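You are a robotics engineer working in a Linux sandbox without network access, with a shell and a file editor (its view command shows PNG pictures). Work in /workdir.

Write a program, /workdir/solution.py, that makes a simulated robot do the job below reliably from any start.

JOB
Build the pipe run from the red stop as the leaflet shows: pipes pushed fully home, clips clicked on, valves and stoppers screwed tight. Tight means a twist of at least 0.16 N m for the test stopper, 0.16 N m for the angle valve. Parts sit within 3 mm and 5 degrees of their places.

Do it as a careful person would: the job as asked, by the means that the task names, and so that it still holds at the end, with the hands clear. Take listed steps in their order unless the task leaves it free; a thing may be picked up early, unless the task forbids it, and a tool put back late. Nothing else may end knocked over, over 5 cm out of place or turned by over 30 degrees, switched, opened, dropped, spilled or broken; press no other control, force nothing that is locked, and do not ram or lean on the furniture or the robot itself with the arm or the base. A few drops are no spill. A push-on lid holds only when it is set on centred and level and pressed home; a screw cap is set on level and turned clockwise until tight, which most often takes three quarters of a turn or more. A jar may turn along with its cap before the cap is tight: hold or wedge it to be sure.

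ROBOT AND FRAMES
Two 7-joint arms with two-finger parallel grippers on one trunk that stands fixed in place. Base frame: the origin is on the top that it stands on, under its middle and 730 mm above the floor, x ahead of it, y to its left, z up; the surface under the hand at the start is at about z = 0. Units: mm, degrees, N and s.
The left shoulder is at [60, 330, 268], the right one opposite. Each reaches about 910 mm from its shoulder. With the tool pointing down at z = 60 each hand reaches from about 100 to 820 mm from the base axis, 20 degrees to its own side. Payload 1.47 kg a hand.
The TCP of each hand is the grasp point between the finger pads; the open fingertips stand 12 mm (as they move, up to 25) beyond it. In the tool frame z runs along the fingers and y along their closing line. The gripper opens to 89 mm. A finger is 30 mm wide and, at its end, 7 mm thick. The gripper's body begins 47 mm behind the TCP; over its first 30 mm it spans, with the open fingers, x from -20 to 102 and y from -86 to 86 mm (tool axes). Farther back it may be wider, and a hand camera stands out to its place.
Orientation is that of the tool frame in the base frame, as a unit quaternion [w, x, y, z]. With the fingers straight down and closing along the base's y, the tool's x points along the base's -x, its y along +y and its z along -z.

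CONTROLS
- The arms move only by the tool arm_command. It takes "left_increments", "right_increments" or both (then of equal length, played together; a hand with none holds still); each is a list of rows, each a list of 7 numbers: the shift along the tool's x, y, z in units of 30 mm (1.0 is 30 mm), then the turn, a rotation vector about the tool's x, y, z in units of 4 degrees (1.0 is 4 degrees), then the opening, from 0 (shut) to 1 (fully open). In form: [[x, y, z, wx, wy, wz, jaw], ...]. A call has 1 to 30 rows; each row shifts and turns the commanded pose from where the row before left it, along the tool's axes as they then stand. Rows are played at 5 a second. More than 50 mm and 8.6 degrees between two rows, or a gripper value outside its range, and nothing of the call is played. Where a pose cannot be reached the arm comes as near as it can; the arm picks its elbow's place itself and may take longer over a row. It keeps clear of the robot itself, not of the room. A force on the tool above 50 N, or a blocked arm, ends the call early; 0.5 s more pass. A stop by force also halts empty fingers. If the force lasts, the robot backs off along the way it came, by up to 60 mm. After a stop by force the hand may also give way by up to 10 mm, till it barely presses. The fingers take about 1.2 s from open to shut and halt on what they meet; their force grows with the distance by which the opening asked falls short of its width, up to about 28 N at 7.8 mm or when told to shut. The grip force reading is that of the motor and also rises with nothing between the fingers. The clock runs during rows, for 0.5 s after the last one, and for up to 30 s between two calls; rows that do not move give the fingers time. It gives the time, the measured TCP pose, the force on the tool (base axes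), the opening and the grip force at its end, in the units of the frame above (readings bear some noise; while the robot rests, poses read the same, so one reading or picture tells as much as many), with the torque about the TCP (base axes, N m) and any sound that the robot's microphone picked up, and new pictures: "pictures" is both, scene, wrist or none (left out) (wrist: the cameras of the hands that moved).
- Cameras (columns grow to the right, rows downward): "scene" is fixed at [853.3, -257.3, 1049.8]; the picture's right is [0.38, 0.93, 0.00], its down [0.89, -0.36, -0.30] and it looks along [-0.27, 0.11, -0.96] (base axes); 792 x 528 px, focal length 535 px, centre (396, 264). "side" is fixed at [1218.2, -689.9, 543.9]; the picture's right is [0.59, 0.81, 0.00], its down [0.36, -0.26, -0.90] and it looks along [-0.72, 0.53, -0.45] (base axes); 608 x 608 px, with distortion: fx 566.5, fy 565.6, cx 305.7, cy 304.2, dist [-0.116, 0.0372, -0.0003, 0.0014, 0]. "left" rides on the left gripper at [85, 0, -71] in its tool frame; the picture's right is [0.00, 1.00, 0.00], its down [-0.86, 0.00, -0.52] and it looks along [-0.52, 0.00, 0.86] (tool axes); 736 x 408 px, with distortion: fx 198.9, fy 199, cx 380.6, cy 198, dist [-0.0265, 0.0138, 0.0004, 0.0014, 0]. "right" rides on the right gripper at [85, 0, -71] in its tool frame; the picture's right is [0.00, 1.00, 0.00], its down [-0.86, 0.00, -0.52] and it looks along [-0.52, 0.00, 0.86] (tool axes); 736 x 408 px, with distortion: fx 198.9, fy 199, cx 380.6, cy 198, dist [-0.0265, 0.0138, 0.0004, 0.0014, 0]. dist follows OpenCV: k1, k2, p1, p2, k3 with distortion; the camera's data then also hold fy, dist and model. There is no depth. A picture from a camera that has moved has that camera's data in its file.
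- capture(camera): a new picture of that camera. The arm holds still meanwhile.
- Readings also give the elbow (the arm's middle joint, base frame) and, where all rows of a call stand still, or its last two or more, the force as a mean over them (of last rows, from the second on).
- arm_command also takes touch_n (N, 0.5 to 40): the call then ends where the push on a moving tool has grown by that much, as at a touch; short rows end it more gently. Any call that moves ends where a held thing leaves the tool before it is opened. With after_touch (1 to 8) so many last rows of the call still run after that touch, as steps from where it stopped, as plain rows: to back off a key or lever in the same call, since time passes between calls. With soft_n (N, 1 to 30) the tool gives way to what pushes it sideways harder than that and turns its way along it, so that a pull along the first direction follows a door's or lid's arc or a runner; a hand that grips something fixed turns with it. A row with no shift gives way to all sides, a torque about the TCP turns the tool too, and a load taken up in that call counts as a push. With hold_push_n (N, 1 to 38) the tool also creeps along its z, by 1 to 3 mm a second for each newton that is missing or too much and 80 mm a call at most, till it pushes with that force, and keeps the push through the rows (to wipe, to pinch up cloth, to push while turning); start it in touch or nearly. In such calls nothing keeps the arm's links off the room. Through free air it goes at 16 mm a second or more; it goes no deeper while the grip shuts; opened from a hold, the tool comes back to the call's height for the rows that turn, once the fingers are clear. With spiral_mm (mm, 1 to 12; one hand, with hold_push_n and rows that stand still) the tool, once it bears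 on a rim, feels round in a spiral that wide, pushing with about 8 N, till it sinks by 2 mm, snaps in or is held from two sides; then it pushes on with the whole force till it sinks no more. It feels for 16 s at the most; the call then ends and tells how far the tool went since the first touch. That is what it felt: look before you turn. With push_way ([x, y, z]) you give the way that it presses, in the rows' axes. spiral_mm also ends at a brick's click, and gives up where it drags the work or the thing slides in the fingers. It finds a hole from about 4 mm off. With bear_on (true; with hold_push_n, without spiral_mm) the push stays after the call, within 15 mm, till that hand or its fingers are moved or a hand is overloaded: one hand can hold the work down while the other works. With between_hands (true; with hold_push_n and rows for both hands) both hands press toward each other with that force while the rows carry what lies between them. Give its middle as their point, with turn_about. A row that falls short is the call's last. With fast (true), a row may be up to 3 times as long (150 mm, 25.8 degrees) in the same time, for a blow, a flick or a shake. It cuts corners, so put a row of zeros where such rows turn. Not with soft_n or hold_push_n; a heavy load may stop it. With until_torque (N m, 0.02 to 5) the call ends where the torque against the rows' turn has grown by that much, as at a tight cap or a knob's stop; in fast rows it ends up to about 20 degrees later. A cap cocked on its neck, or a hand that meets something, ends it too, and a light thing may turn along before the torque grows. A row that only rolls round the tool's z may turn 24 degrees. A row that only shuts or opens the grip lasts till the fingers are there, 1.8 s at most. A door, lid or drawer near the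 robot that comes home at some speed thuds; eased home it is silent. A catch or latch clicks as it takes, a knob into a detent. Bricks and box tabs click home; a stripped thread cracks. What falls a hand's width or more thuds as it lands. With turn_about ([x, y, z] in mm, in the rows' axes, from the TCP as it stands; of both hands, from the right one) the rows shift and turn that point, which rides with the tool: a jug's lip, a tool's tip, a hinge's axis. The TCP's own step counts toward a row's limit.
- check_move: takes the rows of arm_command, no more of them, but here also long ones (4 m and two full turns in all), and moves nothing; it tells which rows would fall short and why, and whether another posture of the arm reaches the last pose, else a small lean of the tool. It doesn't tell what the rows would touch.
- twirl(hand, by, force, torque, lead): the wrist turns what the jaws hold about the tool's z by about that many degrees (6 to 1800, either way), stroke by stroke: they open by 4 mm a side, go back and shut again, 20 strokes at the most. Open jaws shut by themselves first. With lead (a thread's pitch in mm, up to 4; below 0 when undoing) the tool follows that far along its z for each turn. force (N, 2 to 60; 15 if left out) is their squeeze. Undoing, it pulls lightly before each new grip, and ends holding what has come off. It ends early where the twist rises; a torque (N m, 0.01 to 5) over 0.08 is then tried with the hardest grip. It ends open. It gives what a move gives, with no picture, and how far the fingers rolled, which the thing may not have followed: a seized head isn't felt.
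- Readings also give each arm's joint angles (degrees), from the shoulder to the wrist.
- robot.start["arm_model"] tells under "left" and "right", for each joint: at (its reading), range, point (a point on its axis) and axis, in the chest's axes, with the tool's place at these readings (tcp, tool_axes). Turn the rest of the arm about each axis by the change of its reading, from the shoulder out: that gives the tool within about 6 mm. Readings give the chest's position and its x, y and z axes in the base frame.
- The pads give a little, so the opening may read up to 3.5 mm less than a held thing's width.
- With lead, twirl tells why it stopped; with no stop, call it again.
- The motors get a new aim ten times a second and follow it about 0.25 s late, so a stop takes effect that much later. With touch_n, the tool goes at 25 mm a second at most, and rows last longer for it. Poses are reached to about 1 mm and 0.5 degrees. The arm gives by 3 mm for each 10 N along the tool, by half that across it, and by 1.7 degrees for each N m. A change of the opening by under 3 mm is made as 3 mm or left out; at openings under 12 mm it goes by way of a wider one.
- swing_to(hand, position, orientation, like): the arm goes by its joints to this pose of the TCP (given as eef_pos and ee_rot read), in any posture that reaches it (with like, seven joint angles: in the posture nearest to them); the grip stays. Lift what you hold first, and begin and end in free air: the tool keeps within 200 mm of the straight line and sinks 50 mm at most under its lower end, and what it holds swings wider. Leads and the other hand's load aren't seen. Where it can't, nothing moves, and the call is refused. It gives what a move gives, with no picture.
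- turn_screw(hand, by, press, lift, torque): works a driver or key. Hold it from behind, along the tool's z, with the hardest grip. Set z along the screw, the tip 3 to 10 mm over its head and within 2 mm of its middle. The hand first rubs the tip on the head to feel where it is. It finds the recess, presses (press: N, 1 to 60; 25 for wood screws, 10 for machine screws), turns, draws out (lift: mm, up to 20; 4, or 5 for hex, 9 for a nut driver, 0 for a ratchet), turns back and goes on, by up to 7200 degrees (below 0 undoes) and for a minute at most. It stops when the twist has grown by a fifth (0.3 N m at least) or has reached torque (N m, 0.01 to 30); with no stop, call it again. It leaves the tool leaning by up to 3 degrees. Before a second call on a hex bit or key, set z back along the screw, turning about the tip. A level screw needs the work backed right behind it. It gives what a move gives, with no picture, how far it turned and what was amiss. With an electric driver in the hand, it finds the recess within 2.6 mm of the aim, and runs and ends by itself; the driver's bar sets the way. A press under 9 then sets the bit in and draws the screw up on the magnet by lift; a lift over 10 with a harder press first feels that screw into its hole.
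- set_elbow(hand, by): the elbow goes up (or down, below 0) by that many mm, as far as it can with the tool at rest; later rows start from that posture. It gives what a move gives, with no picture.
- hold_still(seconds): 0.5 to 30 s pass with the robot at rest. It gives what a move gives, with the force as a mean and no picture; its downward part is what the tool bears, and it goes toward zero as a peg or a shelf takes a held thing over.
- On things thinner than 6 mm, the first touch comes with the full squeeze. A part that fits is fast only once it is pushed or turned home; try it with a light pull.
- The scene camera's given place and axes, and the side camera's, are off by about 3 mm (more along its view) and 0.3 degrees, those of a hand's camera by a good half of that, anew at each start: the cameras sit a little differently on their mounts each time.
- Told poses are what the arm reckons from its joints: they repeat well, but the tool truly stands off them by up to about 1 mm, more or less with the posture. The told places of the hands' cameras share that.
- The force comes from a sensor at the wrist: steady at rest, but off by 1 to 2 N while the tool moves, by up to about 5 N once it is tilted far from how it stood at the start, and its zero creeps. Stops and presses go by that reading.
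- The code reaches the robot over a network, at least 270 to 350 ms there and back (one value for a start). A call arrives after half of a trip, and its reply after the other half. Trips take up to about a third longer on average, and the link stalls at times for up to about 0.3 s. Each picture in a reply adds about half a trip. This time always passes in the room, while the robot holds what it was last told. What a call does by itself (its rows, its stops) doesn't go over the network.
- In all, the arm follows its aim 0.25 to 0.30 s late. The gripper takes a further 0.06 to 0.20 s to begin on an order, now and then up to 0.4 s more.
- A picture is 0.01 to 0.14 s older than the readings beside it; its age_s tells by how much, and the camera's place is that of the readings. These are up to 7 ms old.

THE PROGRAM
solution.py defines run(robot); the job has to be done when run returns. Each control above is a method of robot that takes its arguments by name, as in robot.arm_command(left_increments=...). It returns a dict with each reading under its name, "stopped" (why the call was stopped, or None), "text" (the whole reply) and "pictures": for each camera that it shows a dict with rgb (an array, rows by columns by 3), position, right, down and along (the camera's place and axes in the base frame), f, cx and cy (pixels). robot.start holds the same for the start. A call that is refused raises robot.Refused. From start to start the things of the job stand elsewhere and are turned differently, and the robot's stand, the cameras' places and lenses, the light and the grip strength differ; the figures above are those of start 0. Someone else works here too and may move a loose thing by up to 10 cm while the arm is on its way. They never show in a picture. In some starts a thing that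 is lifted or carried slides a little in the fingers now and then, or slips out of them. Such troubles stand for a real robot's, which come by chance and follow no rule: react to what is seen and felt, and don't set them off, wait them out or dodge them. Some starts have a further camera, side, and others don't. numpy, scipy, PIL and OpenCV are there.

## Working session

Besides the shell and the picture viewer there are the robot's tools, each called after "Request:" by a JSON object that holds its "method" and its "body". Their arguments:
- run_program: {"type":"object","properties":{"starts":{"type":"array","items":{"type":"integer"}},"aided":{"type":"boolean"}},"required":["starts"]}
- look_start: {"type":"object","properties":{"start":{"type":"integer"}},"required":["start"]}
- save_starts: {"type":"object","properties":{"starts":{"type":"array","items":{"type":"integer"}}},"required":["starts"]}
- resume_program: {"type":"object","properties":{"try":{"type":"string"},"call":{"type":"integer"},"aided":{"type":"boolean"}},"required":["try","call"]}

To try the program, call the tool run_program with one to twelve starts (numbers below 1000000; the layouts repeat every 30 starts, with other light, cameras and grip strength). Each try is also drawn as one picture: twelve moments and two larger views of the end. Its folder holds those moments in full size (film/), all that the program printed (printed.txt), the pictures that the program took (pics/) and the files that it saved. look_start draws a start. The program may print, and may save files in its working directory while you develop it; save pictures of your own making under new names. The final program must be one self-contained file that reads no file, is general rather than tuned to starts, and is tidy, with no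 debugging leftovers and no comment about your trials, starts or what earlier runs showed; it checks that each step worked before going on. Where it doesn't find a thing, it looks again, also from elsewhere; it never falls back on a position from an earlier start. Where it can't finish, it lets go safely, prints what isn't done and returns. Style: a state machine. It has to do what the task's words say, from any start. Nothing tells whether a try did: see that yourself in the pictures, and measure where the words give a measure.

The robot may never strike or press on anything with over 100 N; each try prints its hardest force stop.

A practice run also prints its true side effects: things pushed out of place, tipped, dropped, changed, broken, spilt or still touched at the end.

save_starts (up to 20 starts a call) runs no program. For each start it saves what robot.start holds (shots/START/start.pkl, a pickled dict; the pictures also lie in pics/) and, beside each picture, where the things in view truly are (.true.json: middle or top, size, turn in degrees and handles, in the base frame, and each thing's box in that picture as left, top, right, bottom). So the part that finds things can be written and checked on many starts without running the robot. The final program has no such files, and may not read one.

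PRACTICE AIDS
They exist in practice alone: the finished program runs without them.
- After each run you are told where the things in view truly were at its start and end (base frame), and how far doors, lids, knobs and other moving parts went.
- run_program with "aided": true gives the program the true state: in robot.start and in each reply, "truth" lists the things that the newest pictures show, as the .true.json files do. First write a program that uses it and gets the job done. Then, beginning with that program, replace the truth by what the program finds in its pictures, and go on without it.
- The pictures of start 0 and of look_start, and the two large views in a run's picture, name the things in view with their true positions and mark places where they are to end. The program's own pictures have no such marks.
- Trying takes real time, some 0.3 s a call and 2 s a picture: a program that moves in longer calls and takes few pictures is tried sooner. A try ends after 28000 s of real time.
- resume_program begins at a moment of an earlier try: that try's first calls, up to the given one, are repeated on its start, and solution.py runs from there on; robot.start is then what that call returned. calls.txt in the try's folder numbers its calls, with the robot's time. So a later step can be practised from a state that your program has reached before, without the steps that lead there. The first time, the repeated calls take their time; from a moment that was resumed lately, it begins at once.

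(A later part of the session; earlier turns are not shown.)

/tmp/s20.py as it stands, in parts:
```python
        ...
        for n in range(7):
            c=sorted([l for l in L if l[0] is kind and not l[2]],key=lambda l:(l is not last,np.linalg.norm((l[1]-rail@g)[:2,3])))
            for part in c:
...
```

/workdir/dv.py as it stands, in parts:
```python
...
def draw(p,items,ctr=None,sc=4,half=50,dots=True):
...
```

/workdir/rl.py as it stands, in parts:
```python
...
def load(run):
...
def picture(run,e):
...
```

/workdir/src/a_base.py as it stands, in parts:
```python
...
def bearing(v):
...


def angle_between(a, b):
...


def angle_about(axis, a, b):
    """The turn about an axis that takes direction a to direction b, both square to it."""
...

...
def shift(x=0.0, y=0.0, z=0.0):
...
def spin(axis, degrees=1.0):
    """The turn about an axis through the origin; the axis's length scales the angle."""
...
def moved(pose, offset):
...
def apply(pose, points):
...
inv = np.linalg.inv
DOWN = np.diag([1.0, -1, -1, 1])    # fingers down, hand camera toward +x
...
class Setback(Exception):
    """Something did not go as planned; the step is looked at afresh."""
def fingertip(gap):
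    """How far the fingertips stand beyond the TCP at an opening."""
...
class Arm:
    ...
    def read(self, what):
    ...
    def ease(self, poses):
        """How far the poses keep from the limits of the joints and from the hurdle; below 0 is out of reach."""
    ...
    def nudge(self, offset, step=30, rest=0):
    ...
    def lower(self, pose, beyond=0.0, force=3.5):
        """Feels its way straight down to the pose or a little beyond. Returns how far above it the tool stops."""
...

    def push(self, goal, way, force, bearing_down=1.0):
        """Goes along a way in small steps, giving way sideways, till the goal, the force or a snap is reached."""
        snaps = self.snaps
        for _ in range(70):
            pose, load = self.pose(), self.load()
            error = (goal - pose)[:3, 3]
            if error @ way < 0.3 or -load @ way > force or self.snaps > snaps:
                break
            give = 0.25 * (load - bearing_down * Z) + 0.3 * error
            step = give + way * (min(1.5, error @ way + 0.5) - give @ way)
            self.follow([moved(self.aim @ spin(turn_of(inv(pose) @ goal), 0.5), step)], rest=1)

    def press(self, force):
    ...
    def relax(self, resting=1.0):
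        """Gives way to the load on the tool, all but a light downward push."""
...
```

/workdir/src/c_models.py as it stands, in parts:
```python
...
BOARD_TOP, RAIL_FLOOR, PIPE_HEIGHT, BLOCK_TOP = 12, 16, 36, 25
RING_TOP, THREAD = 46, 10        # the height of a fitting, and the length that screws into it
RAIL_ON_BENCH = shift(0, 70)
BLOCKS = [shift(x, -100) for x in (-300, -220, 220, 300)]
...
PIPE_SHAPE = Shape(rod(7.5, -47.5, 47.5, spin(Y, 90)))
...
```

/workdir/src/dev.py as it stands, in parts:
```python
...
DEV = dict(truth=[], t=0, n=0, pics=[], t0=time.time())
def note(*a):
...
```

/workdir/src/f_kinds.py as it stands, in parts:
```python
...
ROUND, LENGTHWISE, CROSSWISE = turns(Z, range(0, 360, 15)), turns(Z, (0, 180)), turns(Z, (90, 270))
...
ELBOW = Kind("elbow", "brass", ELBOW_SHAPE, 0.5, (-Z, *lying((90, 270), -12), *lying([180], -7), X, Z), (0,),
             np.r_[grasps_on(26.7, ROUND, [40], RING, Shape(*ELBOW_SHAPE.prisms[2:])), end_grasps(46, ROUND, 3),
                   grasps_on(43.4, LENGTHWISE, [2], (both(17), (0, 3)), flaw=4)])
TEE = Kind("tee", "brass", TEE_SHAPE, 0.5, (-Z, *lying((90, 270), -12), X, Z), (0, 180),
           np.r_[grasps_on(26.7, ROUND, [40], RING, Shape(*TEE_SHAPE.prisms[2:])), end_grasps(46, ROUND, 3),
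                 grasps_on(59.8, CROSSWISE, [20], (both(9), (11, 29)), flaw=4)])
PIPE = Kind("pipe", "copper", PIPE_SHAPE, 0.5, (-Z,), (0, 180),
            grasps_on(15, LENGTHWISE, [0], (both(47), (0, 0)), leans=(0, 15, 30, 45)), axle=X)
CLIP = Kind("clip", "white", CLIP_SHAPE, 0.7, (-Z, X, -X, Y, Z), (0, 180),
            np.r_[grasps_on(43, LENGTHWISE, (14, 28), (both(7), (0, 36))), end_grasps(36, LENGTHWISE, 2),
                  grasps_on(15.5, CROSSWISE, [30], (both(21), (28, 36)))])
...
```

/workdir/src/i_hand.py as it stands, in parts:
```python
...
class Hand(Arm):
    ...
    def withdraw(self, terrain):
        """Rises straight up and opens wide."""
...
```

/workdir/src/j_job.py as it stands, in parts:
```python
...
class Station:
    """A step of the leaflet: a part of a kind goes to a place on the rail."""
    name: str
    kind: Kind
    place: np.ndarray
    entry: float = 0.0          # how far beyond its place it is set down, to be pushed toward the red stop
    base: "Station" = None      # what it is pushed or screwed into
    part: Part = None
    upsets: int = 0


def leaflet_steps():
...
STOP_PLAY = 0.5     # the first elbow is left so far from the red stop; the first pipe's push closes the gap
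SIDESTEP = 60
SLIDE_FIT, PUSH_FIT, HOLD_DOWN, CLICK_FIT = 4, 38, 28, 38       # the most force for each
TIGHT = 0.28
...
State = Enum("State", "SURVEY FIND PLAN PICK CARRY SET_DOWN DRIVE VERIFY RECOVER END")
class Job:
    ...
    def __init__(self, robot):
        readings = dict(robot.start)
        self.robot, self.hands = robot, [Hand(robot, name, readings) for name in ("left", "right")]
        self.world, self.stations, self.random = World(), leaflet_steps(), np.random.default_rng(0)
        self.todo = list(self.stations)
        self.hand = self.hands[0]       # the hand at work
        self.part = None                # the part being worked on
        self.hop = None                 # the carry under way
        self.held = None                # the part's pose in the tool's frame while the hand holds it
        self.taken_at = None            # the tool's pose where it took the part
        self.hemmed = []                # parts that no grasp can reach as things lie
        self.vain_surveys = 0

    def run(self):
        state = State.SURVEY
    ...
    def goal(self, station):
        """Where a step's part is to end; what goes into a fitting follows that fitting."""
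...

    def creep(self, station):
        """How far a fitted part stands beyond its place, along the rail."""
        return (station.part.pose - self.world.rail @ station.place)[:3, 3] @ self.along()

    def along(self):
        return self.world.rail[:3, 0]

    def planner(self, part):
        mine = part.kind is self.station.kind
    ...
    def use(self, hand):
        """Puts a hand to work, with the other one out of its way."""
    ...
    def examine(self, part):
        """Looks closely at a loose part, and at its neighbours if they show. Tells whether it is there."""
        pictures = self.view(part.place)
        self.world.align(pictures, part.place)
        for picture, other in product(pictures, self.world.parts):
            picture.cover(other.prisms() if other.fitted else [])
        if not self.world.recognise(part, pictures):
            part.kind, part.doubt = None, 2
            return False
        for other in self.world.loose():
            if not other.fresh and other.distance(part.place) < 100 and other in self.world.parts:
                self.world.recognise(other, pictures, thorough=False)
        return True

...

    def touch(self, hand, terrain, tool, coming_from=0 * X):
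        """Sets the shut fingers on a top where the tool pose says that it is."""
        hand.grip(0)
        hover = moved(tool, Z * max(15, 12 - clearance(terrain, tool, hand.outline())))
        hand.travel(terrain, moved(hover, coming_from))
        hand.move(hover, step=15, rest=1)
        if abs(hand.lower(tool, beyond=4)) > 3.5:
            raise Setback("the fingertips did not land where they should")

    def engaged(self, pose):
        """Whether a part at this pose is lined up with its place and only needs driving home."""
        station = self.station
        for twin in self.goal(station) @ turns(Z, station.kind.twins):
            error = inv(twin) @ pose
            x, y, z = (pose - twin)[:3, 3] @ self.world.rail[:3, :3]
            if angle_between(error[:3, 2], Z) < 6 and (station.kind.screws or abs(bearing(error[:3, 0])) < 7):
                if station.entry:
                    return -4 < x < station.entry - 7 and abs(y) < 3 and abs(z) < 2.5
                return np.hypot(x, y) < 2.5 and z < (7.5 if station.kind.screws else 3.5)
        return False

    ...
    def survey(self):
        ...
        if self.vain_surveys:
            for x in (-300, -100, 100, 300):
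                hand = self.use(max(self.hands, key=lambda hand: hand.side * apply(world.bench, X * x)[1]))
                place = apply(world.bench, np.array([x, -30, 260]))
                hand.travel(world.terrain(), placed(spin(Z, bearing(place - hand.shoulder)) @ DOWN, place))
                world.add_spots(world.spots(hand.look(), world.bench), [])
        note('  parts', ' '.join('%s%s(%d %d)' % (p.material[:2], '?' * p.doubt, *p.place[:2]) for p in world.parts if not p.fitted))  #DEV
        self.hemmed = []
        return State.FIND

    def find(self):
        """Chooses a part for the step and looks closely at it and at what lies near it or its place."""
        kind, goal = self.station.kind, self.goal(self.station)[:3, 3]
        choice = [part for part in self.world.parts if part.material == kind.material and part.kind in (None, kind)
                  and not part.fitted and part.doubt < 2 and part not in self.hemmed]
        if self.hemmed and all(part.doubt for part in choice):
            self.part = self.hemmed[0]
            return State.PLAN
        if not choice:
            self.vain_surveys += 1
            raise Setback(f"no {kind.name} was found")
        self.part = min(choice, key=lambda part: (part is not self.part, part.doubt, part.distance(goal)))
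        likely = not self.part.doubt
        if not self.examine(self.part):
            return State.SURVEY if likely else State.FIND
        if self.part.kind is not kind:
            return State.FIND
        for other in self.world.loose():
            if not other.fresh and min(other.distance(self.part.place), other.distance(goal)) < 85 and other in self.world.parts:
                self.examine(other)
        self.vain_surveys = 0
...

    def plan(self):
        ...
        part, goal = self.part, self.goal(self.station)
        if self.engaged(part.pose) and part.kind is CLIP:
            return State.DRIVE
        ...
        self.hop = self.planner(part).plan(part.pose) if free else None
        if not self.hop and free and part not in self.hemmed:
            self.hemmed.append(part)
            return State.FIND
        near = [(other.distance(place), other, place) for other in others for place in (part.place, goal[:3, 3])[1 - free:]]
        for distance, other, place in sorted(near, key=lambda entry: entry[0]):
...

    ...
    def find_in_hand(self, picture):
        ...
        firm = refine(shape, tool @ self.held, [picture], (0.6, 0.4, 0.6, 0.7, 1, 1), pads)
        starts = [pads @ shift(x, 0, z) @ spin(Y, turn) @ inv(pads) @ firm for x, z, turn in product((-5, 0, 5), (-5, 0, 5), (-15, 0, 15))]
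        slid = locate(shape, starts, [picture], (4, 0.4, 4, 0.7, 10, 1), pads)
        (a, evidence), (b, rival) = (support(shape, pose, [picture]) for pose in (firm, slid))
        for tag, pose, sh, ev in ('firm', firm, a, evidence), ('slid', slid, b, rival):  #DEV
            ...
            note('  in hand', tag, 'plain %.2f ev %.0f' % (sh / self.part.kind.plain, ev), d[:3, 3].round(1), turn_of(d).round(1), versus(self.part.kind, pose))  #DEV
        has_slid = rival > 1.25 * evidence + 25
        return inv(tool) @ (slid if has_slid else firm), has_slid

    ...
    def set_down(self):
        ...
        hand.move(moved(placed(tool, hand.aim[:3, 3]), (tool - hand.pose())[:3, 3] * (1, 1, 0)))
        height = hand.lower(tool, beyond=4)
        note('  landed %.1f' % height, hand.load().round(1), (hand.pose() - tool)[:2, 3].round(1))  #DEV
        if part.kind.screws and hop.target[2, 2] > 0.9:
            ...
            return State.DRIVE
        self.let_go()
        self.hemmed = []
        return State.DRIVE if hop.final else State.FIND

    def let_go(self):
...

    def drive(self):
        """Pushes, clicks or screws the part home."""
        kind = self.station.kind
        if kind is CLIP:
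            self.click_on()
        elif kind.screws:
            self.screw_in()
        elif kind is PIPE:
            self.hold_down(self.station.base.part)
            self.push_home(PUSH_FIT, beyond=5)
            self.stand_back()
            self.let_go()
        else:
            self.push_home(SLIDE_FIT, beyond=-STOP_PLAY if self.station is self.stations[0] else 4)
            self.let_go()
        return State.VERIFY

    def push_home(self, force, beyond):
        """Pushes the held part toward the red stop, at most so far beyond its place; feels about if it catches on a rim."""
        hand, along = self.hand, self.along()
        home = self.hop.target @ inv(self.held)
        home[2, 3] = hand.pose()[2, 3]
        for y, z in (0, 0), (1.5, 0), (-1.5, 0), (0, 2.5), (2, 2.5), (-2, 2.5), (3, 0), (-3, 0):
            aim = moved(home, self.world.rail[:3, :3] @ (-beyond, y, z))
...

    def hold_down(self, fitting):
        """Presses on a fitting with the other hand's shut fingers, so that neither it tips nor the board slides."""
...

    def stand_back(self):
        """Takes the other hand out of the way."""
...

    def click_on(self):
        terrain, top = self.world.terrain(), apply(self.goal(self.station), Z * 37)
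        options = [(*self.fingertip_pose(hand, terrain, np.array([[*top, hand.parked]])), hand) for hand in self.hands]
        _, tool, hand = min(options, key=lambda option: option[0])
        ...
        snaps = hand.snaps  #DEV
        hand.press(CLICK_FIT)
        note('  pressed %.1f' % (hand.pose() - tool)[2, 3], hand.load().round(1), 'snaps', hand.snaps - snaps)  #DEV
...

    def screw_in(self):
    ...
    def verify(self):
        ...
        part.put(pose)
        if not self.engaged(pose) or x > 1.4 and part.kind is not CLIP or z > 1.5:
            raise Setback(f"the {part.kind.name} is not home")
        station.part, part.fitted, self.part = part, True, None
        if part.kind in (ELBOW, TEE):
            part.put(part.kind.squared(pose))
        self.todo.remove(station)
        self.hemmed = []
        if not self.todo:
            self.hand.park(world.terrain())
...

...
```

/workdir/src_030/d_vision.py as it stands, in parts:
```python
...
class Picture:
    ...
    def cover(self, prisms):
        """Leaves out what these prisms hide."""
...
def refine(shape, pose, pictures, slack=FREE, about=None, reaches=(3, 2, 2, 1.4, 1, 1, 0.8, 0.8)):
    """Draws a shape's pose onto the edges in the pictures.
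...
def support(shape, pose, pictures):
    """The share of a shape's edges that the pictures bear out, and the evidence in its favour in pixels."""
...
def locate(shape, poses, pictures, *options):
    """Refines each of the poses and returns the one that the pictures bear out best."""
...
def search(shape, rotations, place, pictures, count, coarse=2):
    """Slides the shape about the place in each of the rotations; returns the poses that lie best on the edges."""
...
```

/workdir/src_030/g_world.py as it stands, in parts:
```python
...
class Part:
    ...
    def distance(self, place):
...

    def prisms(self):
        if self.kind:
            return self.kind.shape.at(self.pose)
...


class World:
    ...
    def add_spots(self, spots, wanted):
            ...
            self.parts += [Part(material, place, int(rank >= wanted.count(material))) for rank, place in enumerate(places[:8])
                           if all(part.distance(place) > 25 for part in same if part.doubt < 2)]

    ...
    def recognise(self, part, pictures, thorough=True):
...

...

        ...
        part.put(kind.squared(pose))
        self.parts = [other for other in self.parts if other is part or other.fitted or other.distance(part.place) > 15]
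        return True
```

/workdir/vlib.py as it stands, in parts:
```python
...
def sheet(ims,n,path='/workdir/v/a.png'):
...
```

```bash
cd /workdir; awk '/^FIND tee 2 @7/{f=1} f' runs/036_start22/log.txt | cut -c1-150 | head -36; echo; grep -H "in hand" runs/0{28,29,30,36}_*/log.txt | python -c "
import sys,re,numpy as np
L=sys.stdin.read().splitlines(); n=0
for a,b in zip(L[::2],L[1::2]):
    n+=1
    ea,eb=[re.search(r'err \[([^\]]*)',x) for x in (a,b)]
    if not ea: continue
    ea,eb=[np.array(e[1].split(),float) for e in (ea,eb)]
    va,vb=[float(re.search(r'ev (\S+)',x)[1]) for x in (a,b)]
    if np.linalg.norm(ea)>2.8 or vb>1.25*va+25: print(a[5:17],re.sub(' +',' ',a.split('firm')[1])[:110],'||',re.sub(' +',' ',b.split('slid')[1].split('#')[0]),eb)
print(n)"
```

```text
FIND tee 2 @718/965
  recognise brass tee plain 0.96 ev 790  #56 at [465.  77.  40.] err [-0.3 -0.6  1. ] tilt 1/0
PLAN tee 2 @734/982
  hop tee right cost 3.7 final True width 27 lean 15 -> 15 [-0. -5. 59.] to [465.  76.  17.]
PICK tee 2 @734/982
  hover plain 0.92 [ 0.9  1.  -0.2] leeway 6.0 #57 at [466.  78.  40.] err [0.6 0.3 0.9] tilt 0/0
  gap 26.9 [-0.3 -0.1  0.1] 27.2
DRIVE tee 2 @758/1002
SETBACK row 1 steps farther than a row can; nothing moved @764/1013
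RECOVER tee 2 @764/1013
CARRY tee 2 @765/1015
  in hand firm plain 0.36 ev 18 [ 0.9 -0.1  0.3] [ 0.2  0.9 -0.4] #58 at [467.  79.  92.] err [-4.2  0.3 -0.9] tilt 1/22
  in hand slid plain 1.14 ev 249 [-1.8 -0.1  0.7] [ 0.4 21.7 -0.9] #58 at [471.  79.  94.] err [0.3 0.4 0.5] tilt 22/22
  in hand firm plain 1.10 ev 238 [-0.1  0.1  0.2] [-0.   0.2 -0.1] #59 at [471.  79. 100.] err [-0.1  0.3  0.5] tilt 22/22
  in hand slid plain 1.12 ev 242 [-0.4  0.1  0.8] [ 0.   0.5 -0.2] #59 at [470.  79.  99.] err [-0.5  0.3  0.1] tilt 22/22
  target moved [ 0.3  1.3 -0.5]
SET_DOWN tee 2 @773/1034
  landed 5.7 [-0.2 -0.1  3. ] [-0.3 -0.2]
FIND tee 2 @793/1066
  recognise brass tee plain 0.84 ev 658 tumbled #62 at [471.  79.  45.] err [-0.1  0.5  1.7] tilt 13/13
PLAN tee 2 @802/1088
  hop tee right cost 5.1 final True width 27 lean 2 -> 15 [-0. -5. 59.] to [465.  77.  17.]
PICK tee 2 @802/1089
  hover plain 0.83 [ 0.4 -0.1 -0. ] leeway 6.0 #63 at [471.  79.  45.] err [0.2 0.4 1.6] tilt 13/13
  gap 26.9 [ 0.  -0.4  0.4] 27.9
CARRY tee 2 @827/1110
  in hand firm plain 1.00 ev 200 [-0.1 -0.2  0.3] [ 0.4  0.  -0.2] #64 at [465. 101.  93.] err [ 0.8 -0.2  0.9] tilt 0/1
  in hand slid plain 1.02 ev 207 [-0.5 -0.2  0.9] [ 0.6  0.6 -0.3] #64 at [464. 101.  92.] err [ 0.4 -0.1  0.4] tilt 1/1
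  target moved [ 0.2 -0.3 -0.2]
SET_DOWN tee 2 @832/1121
  landed 0.6 [ 0.1 -0.3  1.4] [-0.2 -0.3]
DRIVE tee 2 @841/1138
  pushed to [18.2  0.4  1.3] [0.4 5.4 2.2] (0, 0)
  relaxed [18.4 -0.   1. ] [-0.3  0.2  1.6] [-0.3  0.4 -0.2]
  pushed to [18.   1.5  1.3] [1.2 5.1 1.3] (1.5, 0)
  relaxed [18.8  0.4  1.3] [-0.3 -0.3  0.9] [-0.4  0.4 -0.4]

029_start10/  plain 0.34 ev 10 [-0.8 -0.5 -0.2] [ 0.8 -1.4 -0.5] #88 at [466. 165. 93.] err [ 1.8 -0.7 2.7] tilt 2/9 ||  plain 0.85 ev 131 [-0.4 -0.6 2. ] [ 1.4 -7.3 -1. ]  [0.3 0.  0.5]
030_start1/l  plain 0.51 ev 35 [-0.1 -0. -0. ] [ 0. 0.3 -0.1] #97 at [ 464. -151. 88.] err [-0.7 0.2 0.4] tilt 0/1 ||  plain 0.84 ev 76 [ 5.4 -0.1 -4.7] [ 0.1 1.4 -0.3]  [6.2 0.3 3.4]
030_start1/l  plain 0.59 ev 47 [-0.2 -0. -0.2] [-0. -0.4 0. ] #98 at [538. -15. 89.] err [4.6 4. 3.3] tilt 1/0 ||  plain 0.88 ev 77 [-0.6 -0. -4.8] [-0.1 -4.5 0. ]  [4.2 3.7 7.6]
030_start26/  plain 1.22 ev 122 [0.3 0.2 0.2] [-0. 0.2 -0.2] #142 at [ 639. -141. 101.] err [ 4.7 -3.4 1.2] tilt 0/1 ||  plain 1.23 ev 122 [ 0.8 0.2 -0.2] [-0. 0.4 -0.3]  [ 4.9 -3.4  1.8]
036_start0/l  plain 0.55 ev 26 [ 0.3 -0. 0.2] [ 0. -0.7 0.2] #32 at [ 466. -111. 80.] err [-0.1 0.4 0.5] tilt 1/7 ||  plain 0.93 ev 59 [-5.5 -0. 6.8] [ 0. -3.3 0.2]  [-0.1 -7.1 -4. ]
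036_start0/l  plain 0.94 ev 60 [ 0. -0. 0.1] [ 0. 0. -0.] #33 at [ 465. -110. 80.] err [-0.7 -6.5 -3.5] tilt 0/8 ||  plain 0.92 ev 58 [-0.2 0. 0.6] [-0. 0. -0.]  [-0.7 -6.9 -3.9]
036_start0/l  plain 0.56 ev 31 [0.3 0. 0.2] [-0. -0.5 0.2] #41 at [395. -33. 77.] err [-4.9 11.6 2.3] tilt 1/8 ||  plain 0.86 ev 64 [0.3 0. 5.4] [-0. 3.2 0.2]  [-4.9 11.3 -2.8]
036_start0/l  plain 0.82 ev 60 [-0. -0. 0.] [ 0. 0. -0.] #42 at [395. -34. 78.] err [-5. 11.3 -2.4] tilt 0/9 ||  plain 0.83 ev 60 [-0.2 -0. 0.2] [ 0. -0.1 -0. ]  [-5.1 11.4 -2.6]
036_start0/l  plain 0.17 ev -8 [-0.1 -0. -0.1] [ 0. -0.4 -0. ] #58 at [ 466. -111. 80.] err [-0.4 12.6 1.2] tilt 0/106 ||  plain 0.48 ev 15 [-6.6 -0. 3.7] [ 0. 0.8 -0. ]  [-0.5  5.3  1.1]
036_start22/  plain 0.36 ev 18 [ 0.9 -0.1 0.3] [ 0.2 0.9 -0.4] #58 at [467. 79. 92.] err [-4.2 0.3 -0.9] tilt 1/22 ||  plain 1.14 ev 249 [-1.8 -0.1 0.7] [ 0.4 21.7 -0.9]  [0.3 0.4 0.5]
036_start5/l  plain 0.88 ev 52 [0. 0. 0.1] [-0. -0. 0.1] #49 at [ 465. -180. 81.] err [ 0.1 -7.4 -4.5] tilt 0/13 ||  plain 0.91 ev 54 [-1. 0. 1.6] [ 0. -0.6 0.1]  [ 0.1 -8.8 -5.6]
152
```

```bash
cd /workdir; export OMP_NUM_THREADS=1 OPENBLAS_NUM_THREADS=1; cat rl.py; sed -n 20,60p dv.py | grep -n "def "; grep -n "def sheet" -A8 vlib.py; cat src/e_survey.py
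```

```text
from dv import *
def load(run):
    L=[]; f=open(f'/workdir/runs/{run}/views.pkl','rb')
    while True:
        try: L.append(pickle.load(f))
        except EOFError: return L
def picture(run,e):
    fs=sorted(glob.glob(f'/workdir/runs/{run}/pics/*_left.png')+glob.glob(f'/workdir/runs/{run}/pics/*_right.png')); fs=[f for f in fs if '/000_' not in f]
    p=Picture(dict(e['cam'],rgb=np.ascontiguousarray(cv2.imread(fs[e['n']-1])[:,:,::-1]))); p.cover(Shape(*finger_prisms(e['gap'])).at(e['pose'])); return p
8:def sheet(ims,n,path='/workdir/v/a.png'):
9-    ims=list(ims)
10-    while len(ims)%n: ims.append(ims[0]*0)
11-    cv2.imwrite(path,np.vstack([np.hstack(ims[i:i+n]) for i in range(0,len(ims),n)]))


# ------------------------------------------------------------------- survey

def tint(picture, points):
    """The logarithm of the colours that show at these points."""
    return np.log(np.float32(sample(picture.rgb, picture.project(points))) + 8)


def find_bench(picture):
    """The bench's pose as the picture shows it: a greenish oblong on warm wood, with the rail on it."""
    points = grid((100, 1000), (-850, 850), 5, BOARD_TOP)
    colours = tint(picture, points)
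    warmth = colours[..., 0] - colours[..., 1]
    warmth = np.clip(warmth, *np.percentile(warmth, (15, 55)))
    finds = []
    for yaw in range(0, 180, 3):
        local = np.abs(apply(spin(Z, -yaw), grid(both(480), both(480), 5)))
        beyond = np.maximum(local[..., 0] - 400, local[..., 1] - 180)
        response = cv2.filter2D(warmth, -1, np.float32(np.sign(beyond) * (np.abs(beyond) < 40)))
        x, y, _ = points.reshape(-1, 3)[response.argmax()]
        finds.append((response.max(), yaw, x, y))
    _, yaw, x, y = max(finds)
    poses = [refine(BOARD, shift(x, y) @ spin(Z, yaw + turn), [picture], (9, 9, 0, 0, 0, 2), reaches=(5, 4, 3, 2))
             for turn in (0, 180)]
    poses = [refine(BENCH, pose, [picture], (3, 3, 6, 0.4, 0.4, 0.5)) for pose in poses]
    return max(poses, key=lambda pose: support(RAIL, pose @ RAIL_ON_BENCH, [picture])[1] + support(BENCH, pose, [picture])[1])


def blur(image, sigma):
    return cv2.GaussianBlur(np.float32(image), (0, 0), sigma)


def grown(image, radius):
    return cv2.dilate(np.float32(image), cv2.getStructuringElement(cv2.MORPH_ELLIPSE, (2 * radius + 1,) * 2))


def shades(picture, bench, points):
    """Lightness, redness and blueness at these points of the bench's frame, against the board's own colour."""
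    board = apply(bench, grid((-390, 390), (-170, 170), 10, BOARD_TOP))
    grey = np.median(tint(picture, board)[sample(picture.clear, picture.project(board)) > 0.9], axis=0)
    red, light, blue = np.moveaxis(tint(picture, apply(bench, points)) - grey, -1, 0)
    return light, red - light, blue - light


def find_leaflet(picture, bench):
    """The pose of the leaflet's lower edge in the bench's frame, or None."""
    points = grid((-500, 500), (186, 400), 2)
    light, _, blue = shades(picture, bench, points)
    _, labels, stats, _ = cv2.connectedComponentsWithStats(np.uint8(blur((blue > -0.06) & (light > -0.2), 1.5) > 0.7))
    wide = [label for label, stat in enumerate(stats) if label and stat[cv2.CC_STAT_WIDTH] > 150]
    if not wide:
        return None
    sheet = points[np.isin(labels, wide)]
    left, right = (sheet[np.argmax(sheet @ (way, -1.5, 0))] for way in (-1, 1))
    return placed(spin(Z, bearing(right - left)), (left + right) / 2)


def find_spots(picture, bench, known):
    """The places in the bench's frame where each material shows beside the known prisms, the likeliest first."""
    picture.cover([(outline, low, high, bench @ pose) for outline, low, high, pose in known])
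    points = grid((-580, 580), (-210, 300), 2, 28)
    free = sample(picture.clear, picture.project(apply(bench, points)))
    light, red, blue = shades(picture, bench, points)
    colours = dict(blue=(blue > 0.3) & (red < -0.2), brass=(blue < -0.55) & (red < 0.62),
                   copper=(red > 0.32) & (red < 0.8), white=(light > 0.3) & (red < 0.07) & (blue > 0))
    spots = {}
    for material, colour in colours.items():
        spots[material] = peaks(points, colour * free, 55 if material == "copper" else 32)
        free = free * (1 - grown(blur(colour, 2) > (0.8 if material == "white" else 0.5), 6))
    # Chrome has no colour of its own: it shows as edges that run in more than one direction.
    slope = np.dstack(np.gradient(blur(light, 0.6)))
    slope = unit(slope) * (np.clip(np.linalg.norm(slope, axis=2) / 0.04 - 1, 0, 1) * free)[..., None]
    a, b = np.moveaxis(slope, 2, 0)
    spots["chrome"] = peaks(points, blur(a * a + b * b, 4) - np.hypot(blur(a * a - b * b, 4), blur(2 * a * b, 4)), 32)
    return spots


def peaks(points, shown, radius):
    """The middles of the part-sized patches in a map, the strongest first."""
    density, places = blur(shown, 7) - blur(shown, 20), []
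    for peak in sorted(map(tuple, np.argwhere((density == grown(density, 14)) & (density > 0.04))), key=density.item)[::-1]:
        place = points[peak]
        for _ in range(3):
            place = np.average(points, (0, 1), shown * (np.linalg.norm(points - place, axis=-1) < radius))
        if place[1] > -190 and all(np.linalg.norm(place - other) > 25 for other in places):
            places.append(place)
    return places
```

```bash
cd /workdir; export OMP_NUM_THREADS=1 OPENBLAS_NUM_THREADS=1; cat > /tmp/s22.py <<'E'
import sys; sys.path.insert(0,'/workdir')
from rl import *
ims=[]
for run,n in (('036_start0',32),('036_start5',19),('036_start13',16)):
    V=load(run); e=V[n-1]; p=picture(run,e)
    t=min([t for t in e['truth'] if 'copper' in t['name']],key=lambda t:np.linalg.norm(t['centre']-e['pose'][:3,3]))
    pose=shift(*t['centre'])@spin(Z,90)
    pose=refine(PIPE_SHAPE,pose,[p],(0.5,0.5,0.5,0,0.5,0.5)); print(t['centre'],pose[:3,3],support(PIPE_SHAPE,pose,[p]),e['gap'])
    ims.append(draw(p,[(PIPE_SHAPE,pose)],ctr=pose[:3,3]+(0,12,0),sc=3,half=75))
sheet(ims,3)
E
python /tmp/s22.py
```

```text
[466.0, -111.0, 80.0] [ 465.96129419 -110.87185383   79.93246748] (np.float64(0.239317120531578), np.float64(19.517791134998102)) 14.7
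[464.0, -176.0, 80.0] [ 464.08557438 -176.01436138   80.0250863 ] (np.float64(0.22590991768119129), np.float64(17.02584450660357)) 14.8
[465.0, -30.0, 79.0] [464.95741621 -29.90677414  78.92550921] (np.float64(0.469838578536444), np.float64(72.65432522212271)) 14.8
```

View /workdir/v/a.png

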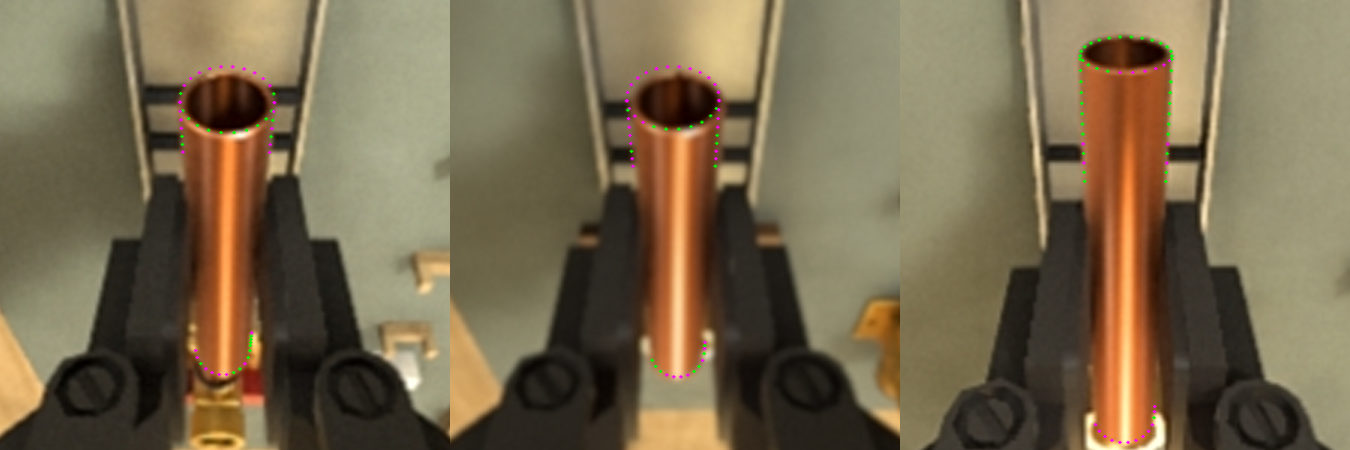

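```bash
cd /workdir; python - <<'E'
import re
def edit(f):
    global s,F
    if 'F' in globals(): open(F,'w').write(s)
    F=f; s=open(f).read() if f else ''
def sub(a,b):
    global s
    assert s.count(a)==1,(s.count(a),a); s=s.replace(a,b)
def cut(a,b,new):
    global s
    i=s.index(a); j=s.index(b,i); s=s[:i]+new+s[j:]
edit('src/a_base.py')
sub('''            give = 0.25 * (load - bearing_down * Z) + 0.3 * error
            step = give + way * (min(1.5, error @ way + 0.5) - give @ way)
''','''            give = 0.25 * (load - Z) + 0.4 * error
            step = give + way * (min(1.5, force / 2, error @ way + 0.5) - give @ way)
''')
sub('def push(self, goal, way, force, bearing_down=1.0):','def push(self, goal, way, force):')
edit('src/g_world.py')
sub('''    def prisms(self):
''','''    def covers(self, place):
        """Whether a spot at this place may be this very part."""
        points = apply(self.pose, self.kind.shape.points) if self.kind is PIPE else self.place[None]
        return np.linalg.norm((points - place)[:, :2], axis=1).min() < (15 if self.kind is PIPE else 25)

    def prisms(self):
''')
sub('if all(part.distance(place) > 25 for part in same if part.doubt < 2)]','if not any(part.covers(place) for part in same if part.doubt < 2)]')
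sub('''        self.parts = [other for other in self.parts if other is part or other.fitted or other.distance(part.place) > 15]
''','''        twice = [other for other in self.parts if other.distance(part.place) < 15
                 or other.material == part.material and not other.kind and part.covers(other.place)]
        self.parts = [other for other in self.parts if other is part or other.fitted or other not in twice]
        for picture in pictures:
            picture.cover(part.prisms())
''')
edit('src/j_job.py')
sub('''        for picture, other in product(pictures, self.world.parts):
            picture.cover(other.prisms() if other.fitted else [])
''','''        for picture, other in product(pictures, self.world.parts):
            picture.cover(other.prisms() if other is not part and (other.fitted or other.fresh) else [])
''')
sub('''    upsets: int = 0
''','''    upsets: int = 0
    pressed: bool = False       # whether it has had the firm push that ends all doubt
''')
sub('''        self.hemmed = []                # parts that no grasp can reach as things lie
''','')
sub('''        self.hemmed = []
        return State.FIND

''','''        return State.FIND

''')
cut('''        choice = [part for part in self.world.parts if part.material''','''        likely = ''','''        choice = [part for part in self.world.parts if part.material == kind.material and part.kind in (None, kind)
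                  and not part.fitted and part.doubt < 2]
        if not choice:
            self.vain_surveys += 1
            raise Setback(f"no {kind.name} was found")
        self.part = min(choice, key=lambda part: (part is not self.part, part.doubt, part.place @ self.along()))
''')
sub('"""Chooses a part for the step and looks closely at it and at what lies near it or its place."""','"""Takes the parts in the order in which they lie; looks closely at the next and at what is near it or its place."""')
sub('if self.engaged(part.pose) and part.kind is CLIP:','if self.engaged(part.pose) and not part.kind.screws:')
sub('''        if not self.hop and free and part not in self.hemmed:
            self.hemmed.append(part)
            return State.FIND
''','')
sub('''        self.let_go()
        self.hemmed = []
''','''        self.let_go()
''')
sub('''        self.todo.remove(station)
        self.hemmed = []
''','''        self.todo.remove(station)
''')
sub('''            if angle_between(error[:3, 2], Z) < 6 and (station.kind.screws or abs(bearing(error[:3, 0])) < 7):
                if station.entry:
                    return -4 < x < station.entry - 7 and abs(y) < 3 and abs(z) < 2.5
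''','''            upright = angle_between(error[:3, 2], Z) < 8 or station.kind is PIPE
            if upright and (station.kind.screws or angle_between(error[:3, 0], X) < 8):
                if station.entry:
                    return -5 < x < station.entry - 5.5 and abs(y) < 5 and abs(z) < 5
''')
cut('''        starts = [pads @ shift(x, 0, z)''','''        (a, evidence)''','''        plumb = pads @ spin(Y, angle_about(pads[:3, 1], pads[:3, 2], -Z))
        starts = [plumb @ shift(z=sag) @ spin(Y, turn) @ inv(plumb) @ firm for sag, turn in product((0, 4, 8), range(-24, 25, 8))]
        slid = locate(shape, starts, [picture], (0.8, 0.4, 3, 0.7, 8, 1), plumb)
''')
sub('has_slid = rival > 1.25 * evidence + 25','has_slid = rival > 1.25 * evidence + 35')
sub('''        height = hand.lower(tool, beyond=4)
        note('  landed''','''        if part.kind is PIPE:       # it lands off its middle, and would pivot under a firmer touch
            hand.lower(moved(tool, 3.5 * Z))
            hand.push(moved(tool, -6 * Z), -Z, 1.2)
            height = hand.pose()[2, 3] - tool[2, 3]
        else:
            height = hand.lower(tool, beyond=6)
        note('  landed''')
cut('''    def drive(self):''','''    def push_home(''','''    def drive(self):
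        """Pushes, clicks or screws the part home."""
        station = self.station
        if station.kind is CLIP:
            self.press_on(apply(self.goal(station), Z * CLIP_TOP), CLICK_FIT)
        elif station.kind.screws:
            self.screw_in()
        elif self.held is None:
            self.press_home()
        elif station.kind is PIPE:
            self.hold_down(station.base.part)
            self.push_home(PUSH_FIT, beyond=10, tries=3)
            self.stand_back()
            self.let_go()
        else:
            self.push_home(SLIDE_FIT, beyond=-STOP_PLAY if station is self.stations[0] else 4, tries=8)
            self.let_go()
        return State.VERIFY

''')
sub('def push_home(self, force, beyond):','def push_home(self, force, beyond, tries):')
sub('for y, z in (0, 0), (1.5, 0), (-1.5, 0), (0, 2.5), (2, 2.5), (-2, 2.5), (3, 0), (-3, 0):','for y, z in [(0, 0), (1.5, 0), (-1.5, 0), (0, 2.5), (2, 2.5), (-2, 2.5), (3, 0), (-3, 0)][:tries]:')
sub('''    def hold_down(self, fitting):''','''    def press_home(self):
        """Levels a part that has stopped short in the run, and pushes it on from behind with the side of the shut fingers."""
        station, part, rail, along = self.station, self.part, self.world.rail, self.along()
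        if (part.pose - self.goal(station))[2, 3] > 1.5:
            self.press_on(apply(part.pose, Z * RING_TOP) if part.kind is not PIPE else part.place + 15 * along + 7.5 * Z, LEVEL)
        hand, terrain = self.use(max(self.hands, key=lambda hand: hand.side * along[1])), self.world.terrain()
        back = apply(inv(rail) @ part.pose, part.kind.shape.points)[:, 0].max()
        tools = rail @ shift(back + 19, 0, PIPE_HEIGHT - 5 + fingertip(0)) @ LENGTHWISE @ DOWN
        tool = tools[hand.ease(tools).argmax()]
        self.touch(hand, terrain, tool, beyond=0)
        fittings = [step.part for step in self.stations if step.part and step.kind in (ELBOW, TEE)]
        if fittings:
            self.hold_down(fittings[-1])
        hand.push(moved(tool, -along * (self.short_by(part.pose) + 14)), -along, FIRM_PUSH if fittings else SLIDE_FIT)
        note('  pressed home', ((hand.pose() - tool)[:3, 3] @ rail[:3, :3]).round(1), hand.load().round(1))  #DEV
        hand.relax(resting=0)
        hand.nudge(3 * along)
        station.pressed = True
        self.stand_back()
        hand.withdraw(terrain)

    def hold_down(self, fitting):''')
sub('''    def creep(self, station):
        """How far a fitted part stands beyond its place, along the rail."""
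        return (station.part.pose - self.world.rail @ station.place)[:3, 3] @ self.along()
''','''    def creep(self, station):
        """How far a fitted part stands beyond its place, along the rail."""
        return (station.part.pose - self.world.rail @ station.place)[:3, 3] @ self.along()

    def short_by(self, pose):
        """How far a part at this pose still has to go toward the red stop."""
        return (pose - self.goal(self.station))[:3, 3] @ self.along()
''')
cut('''    def click_on(self):''','''        options = [(*self.fingertip''','''    def press_on(self, top, force):
        terrain = self.world.terrain()
''')
sub('hand.press(CLICK_FIT)','hand.press(force)')
sub('def touch(self, hand, terrain, tool, coming_from=0 * X):','def touch(self, hand, terrain, tool, coming_from=0 * X, beyond=4):')
sub('if abs(hand.lower(tool, beyond=4)) > 3.5:','if abs(hand.lower(tool, beyond)) > 3.5:')
sub('SLIDE_FIT, PUSH_FIT, HOLD_DOWN, CLICK_FIT = 4, 38, 28, 38 ','SLIDE_FIT, PUSH_FIT, FIRM_PUSH, HOLD_DOWN, LEVEL, CLICK_FIT = 4, 24, 38, 28, 15, 38')
cut('''        if not self.engaged(pose) or x > 1.4''','''        station.part, part.fitted''','''        short = station.entry and x > (2.6 if station.pressed else 1.4)
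        if short or abs(y) > 3 or z > (2.5 if part.kind is PIPE else 1.5) or not self.engaged(pose):
            if station.entry and self.engaged(pose) and not station.pressed:
                return State.DRIVE
            raise Setback(f"the {part.kind.name} is not home")
''')
edit('src/c_models.py')
sub('RAIL_ON_BENCH =','CLIP_TOP = 37\nRAIL_ON_BENCH =')
edit(None)
E
sed -i 's/c=sorted(\[l for l in L if l\[0\] is kind and not l\[2\]\],key=lambda l:(l is not last,np.linalg.norm((l\[1\]-rail@g)\[:2,3\])))/c=sorted([l for l in L if l[0] is kind and not l[2]],key=lambda l:(l is not last,l[1][1,3]))[:1]/' /tmp/s20.py; ./mk; export OMP_NUM_THREADS=1 OPENBLAS_NUM_THREADS=1; (python /tmp/s20.py $(seq 0 2 29) > /tmp/a.txt 2>&1 & python /tmp/s20.py $(seq 1 2 29) > /tmp/b.txt 2>&1; wait); cat /tmp/a.txt /tmp/b.txt | sort -n | grep -E "x|FAIL"
```

```text
3  e:R3 p:x[clear clip]R2(0-)L(15+) t:R3 p:L4(15+) t:L3 p:L4(15+) e:L3 c:R14R c:R7 c:L15L v:R26<62>RR v:L27LL s:R12R s:R12L 17s
19  e:L2 p:L4(15+) t:R6 p:L4(15+) t:L3 p:L4(15+) e:L5 c:L5 c:R6 c:L7 v:R18nR v:x[clear stopper]L2LLL s:R13R s:L12L 14s
26  e:L2 p:L4(15+) t:R3 p:x[clear clip]L2(0-)L(15+) t:L6 p:L4(15+) e:L3 c:R5 c:L13L c:L7 v:R17nR v:L30<27>LL s:R13R s:L13L 12s
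```

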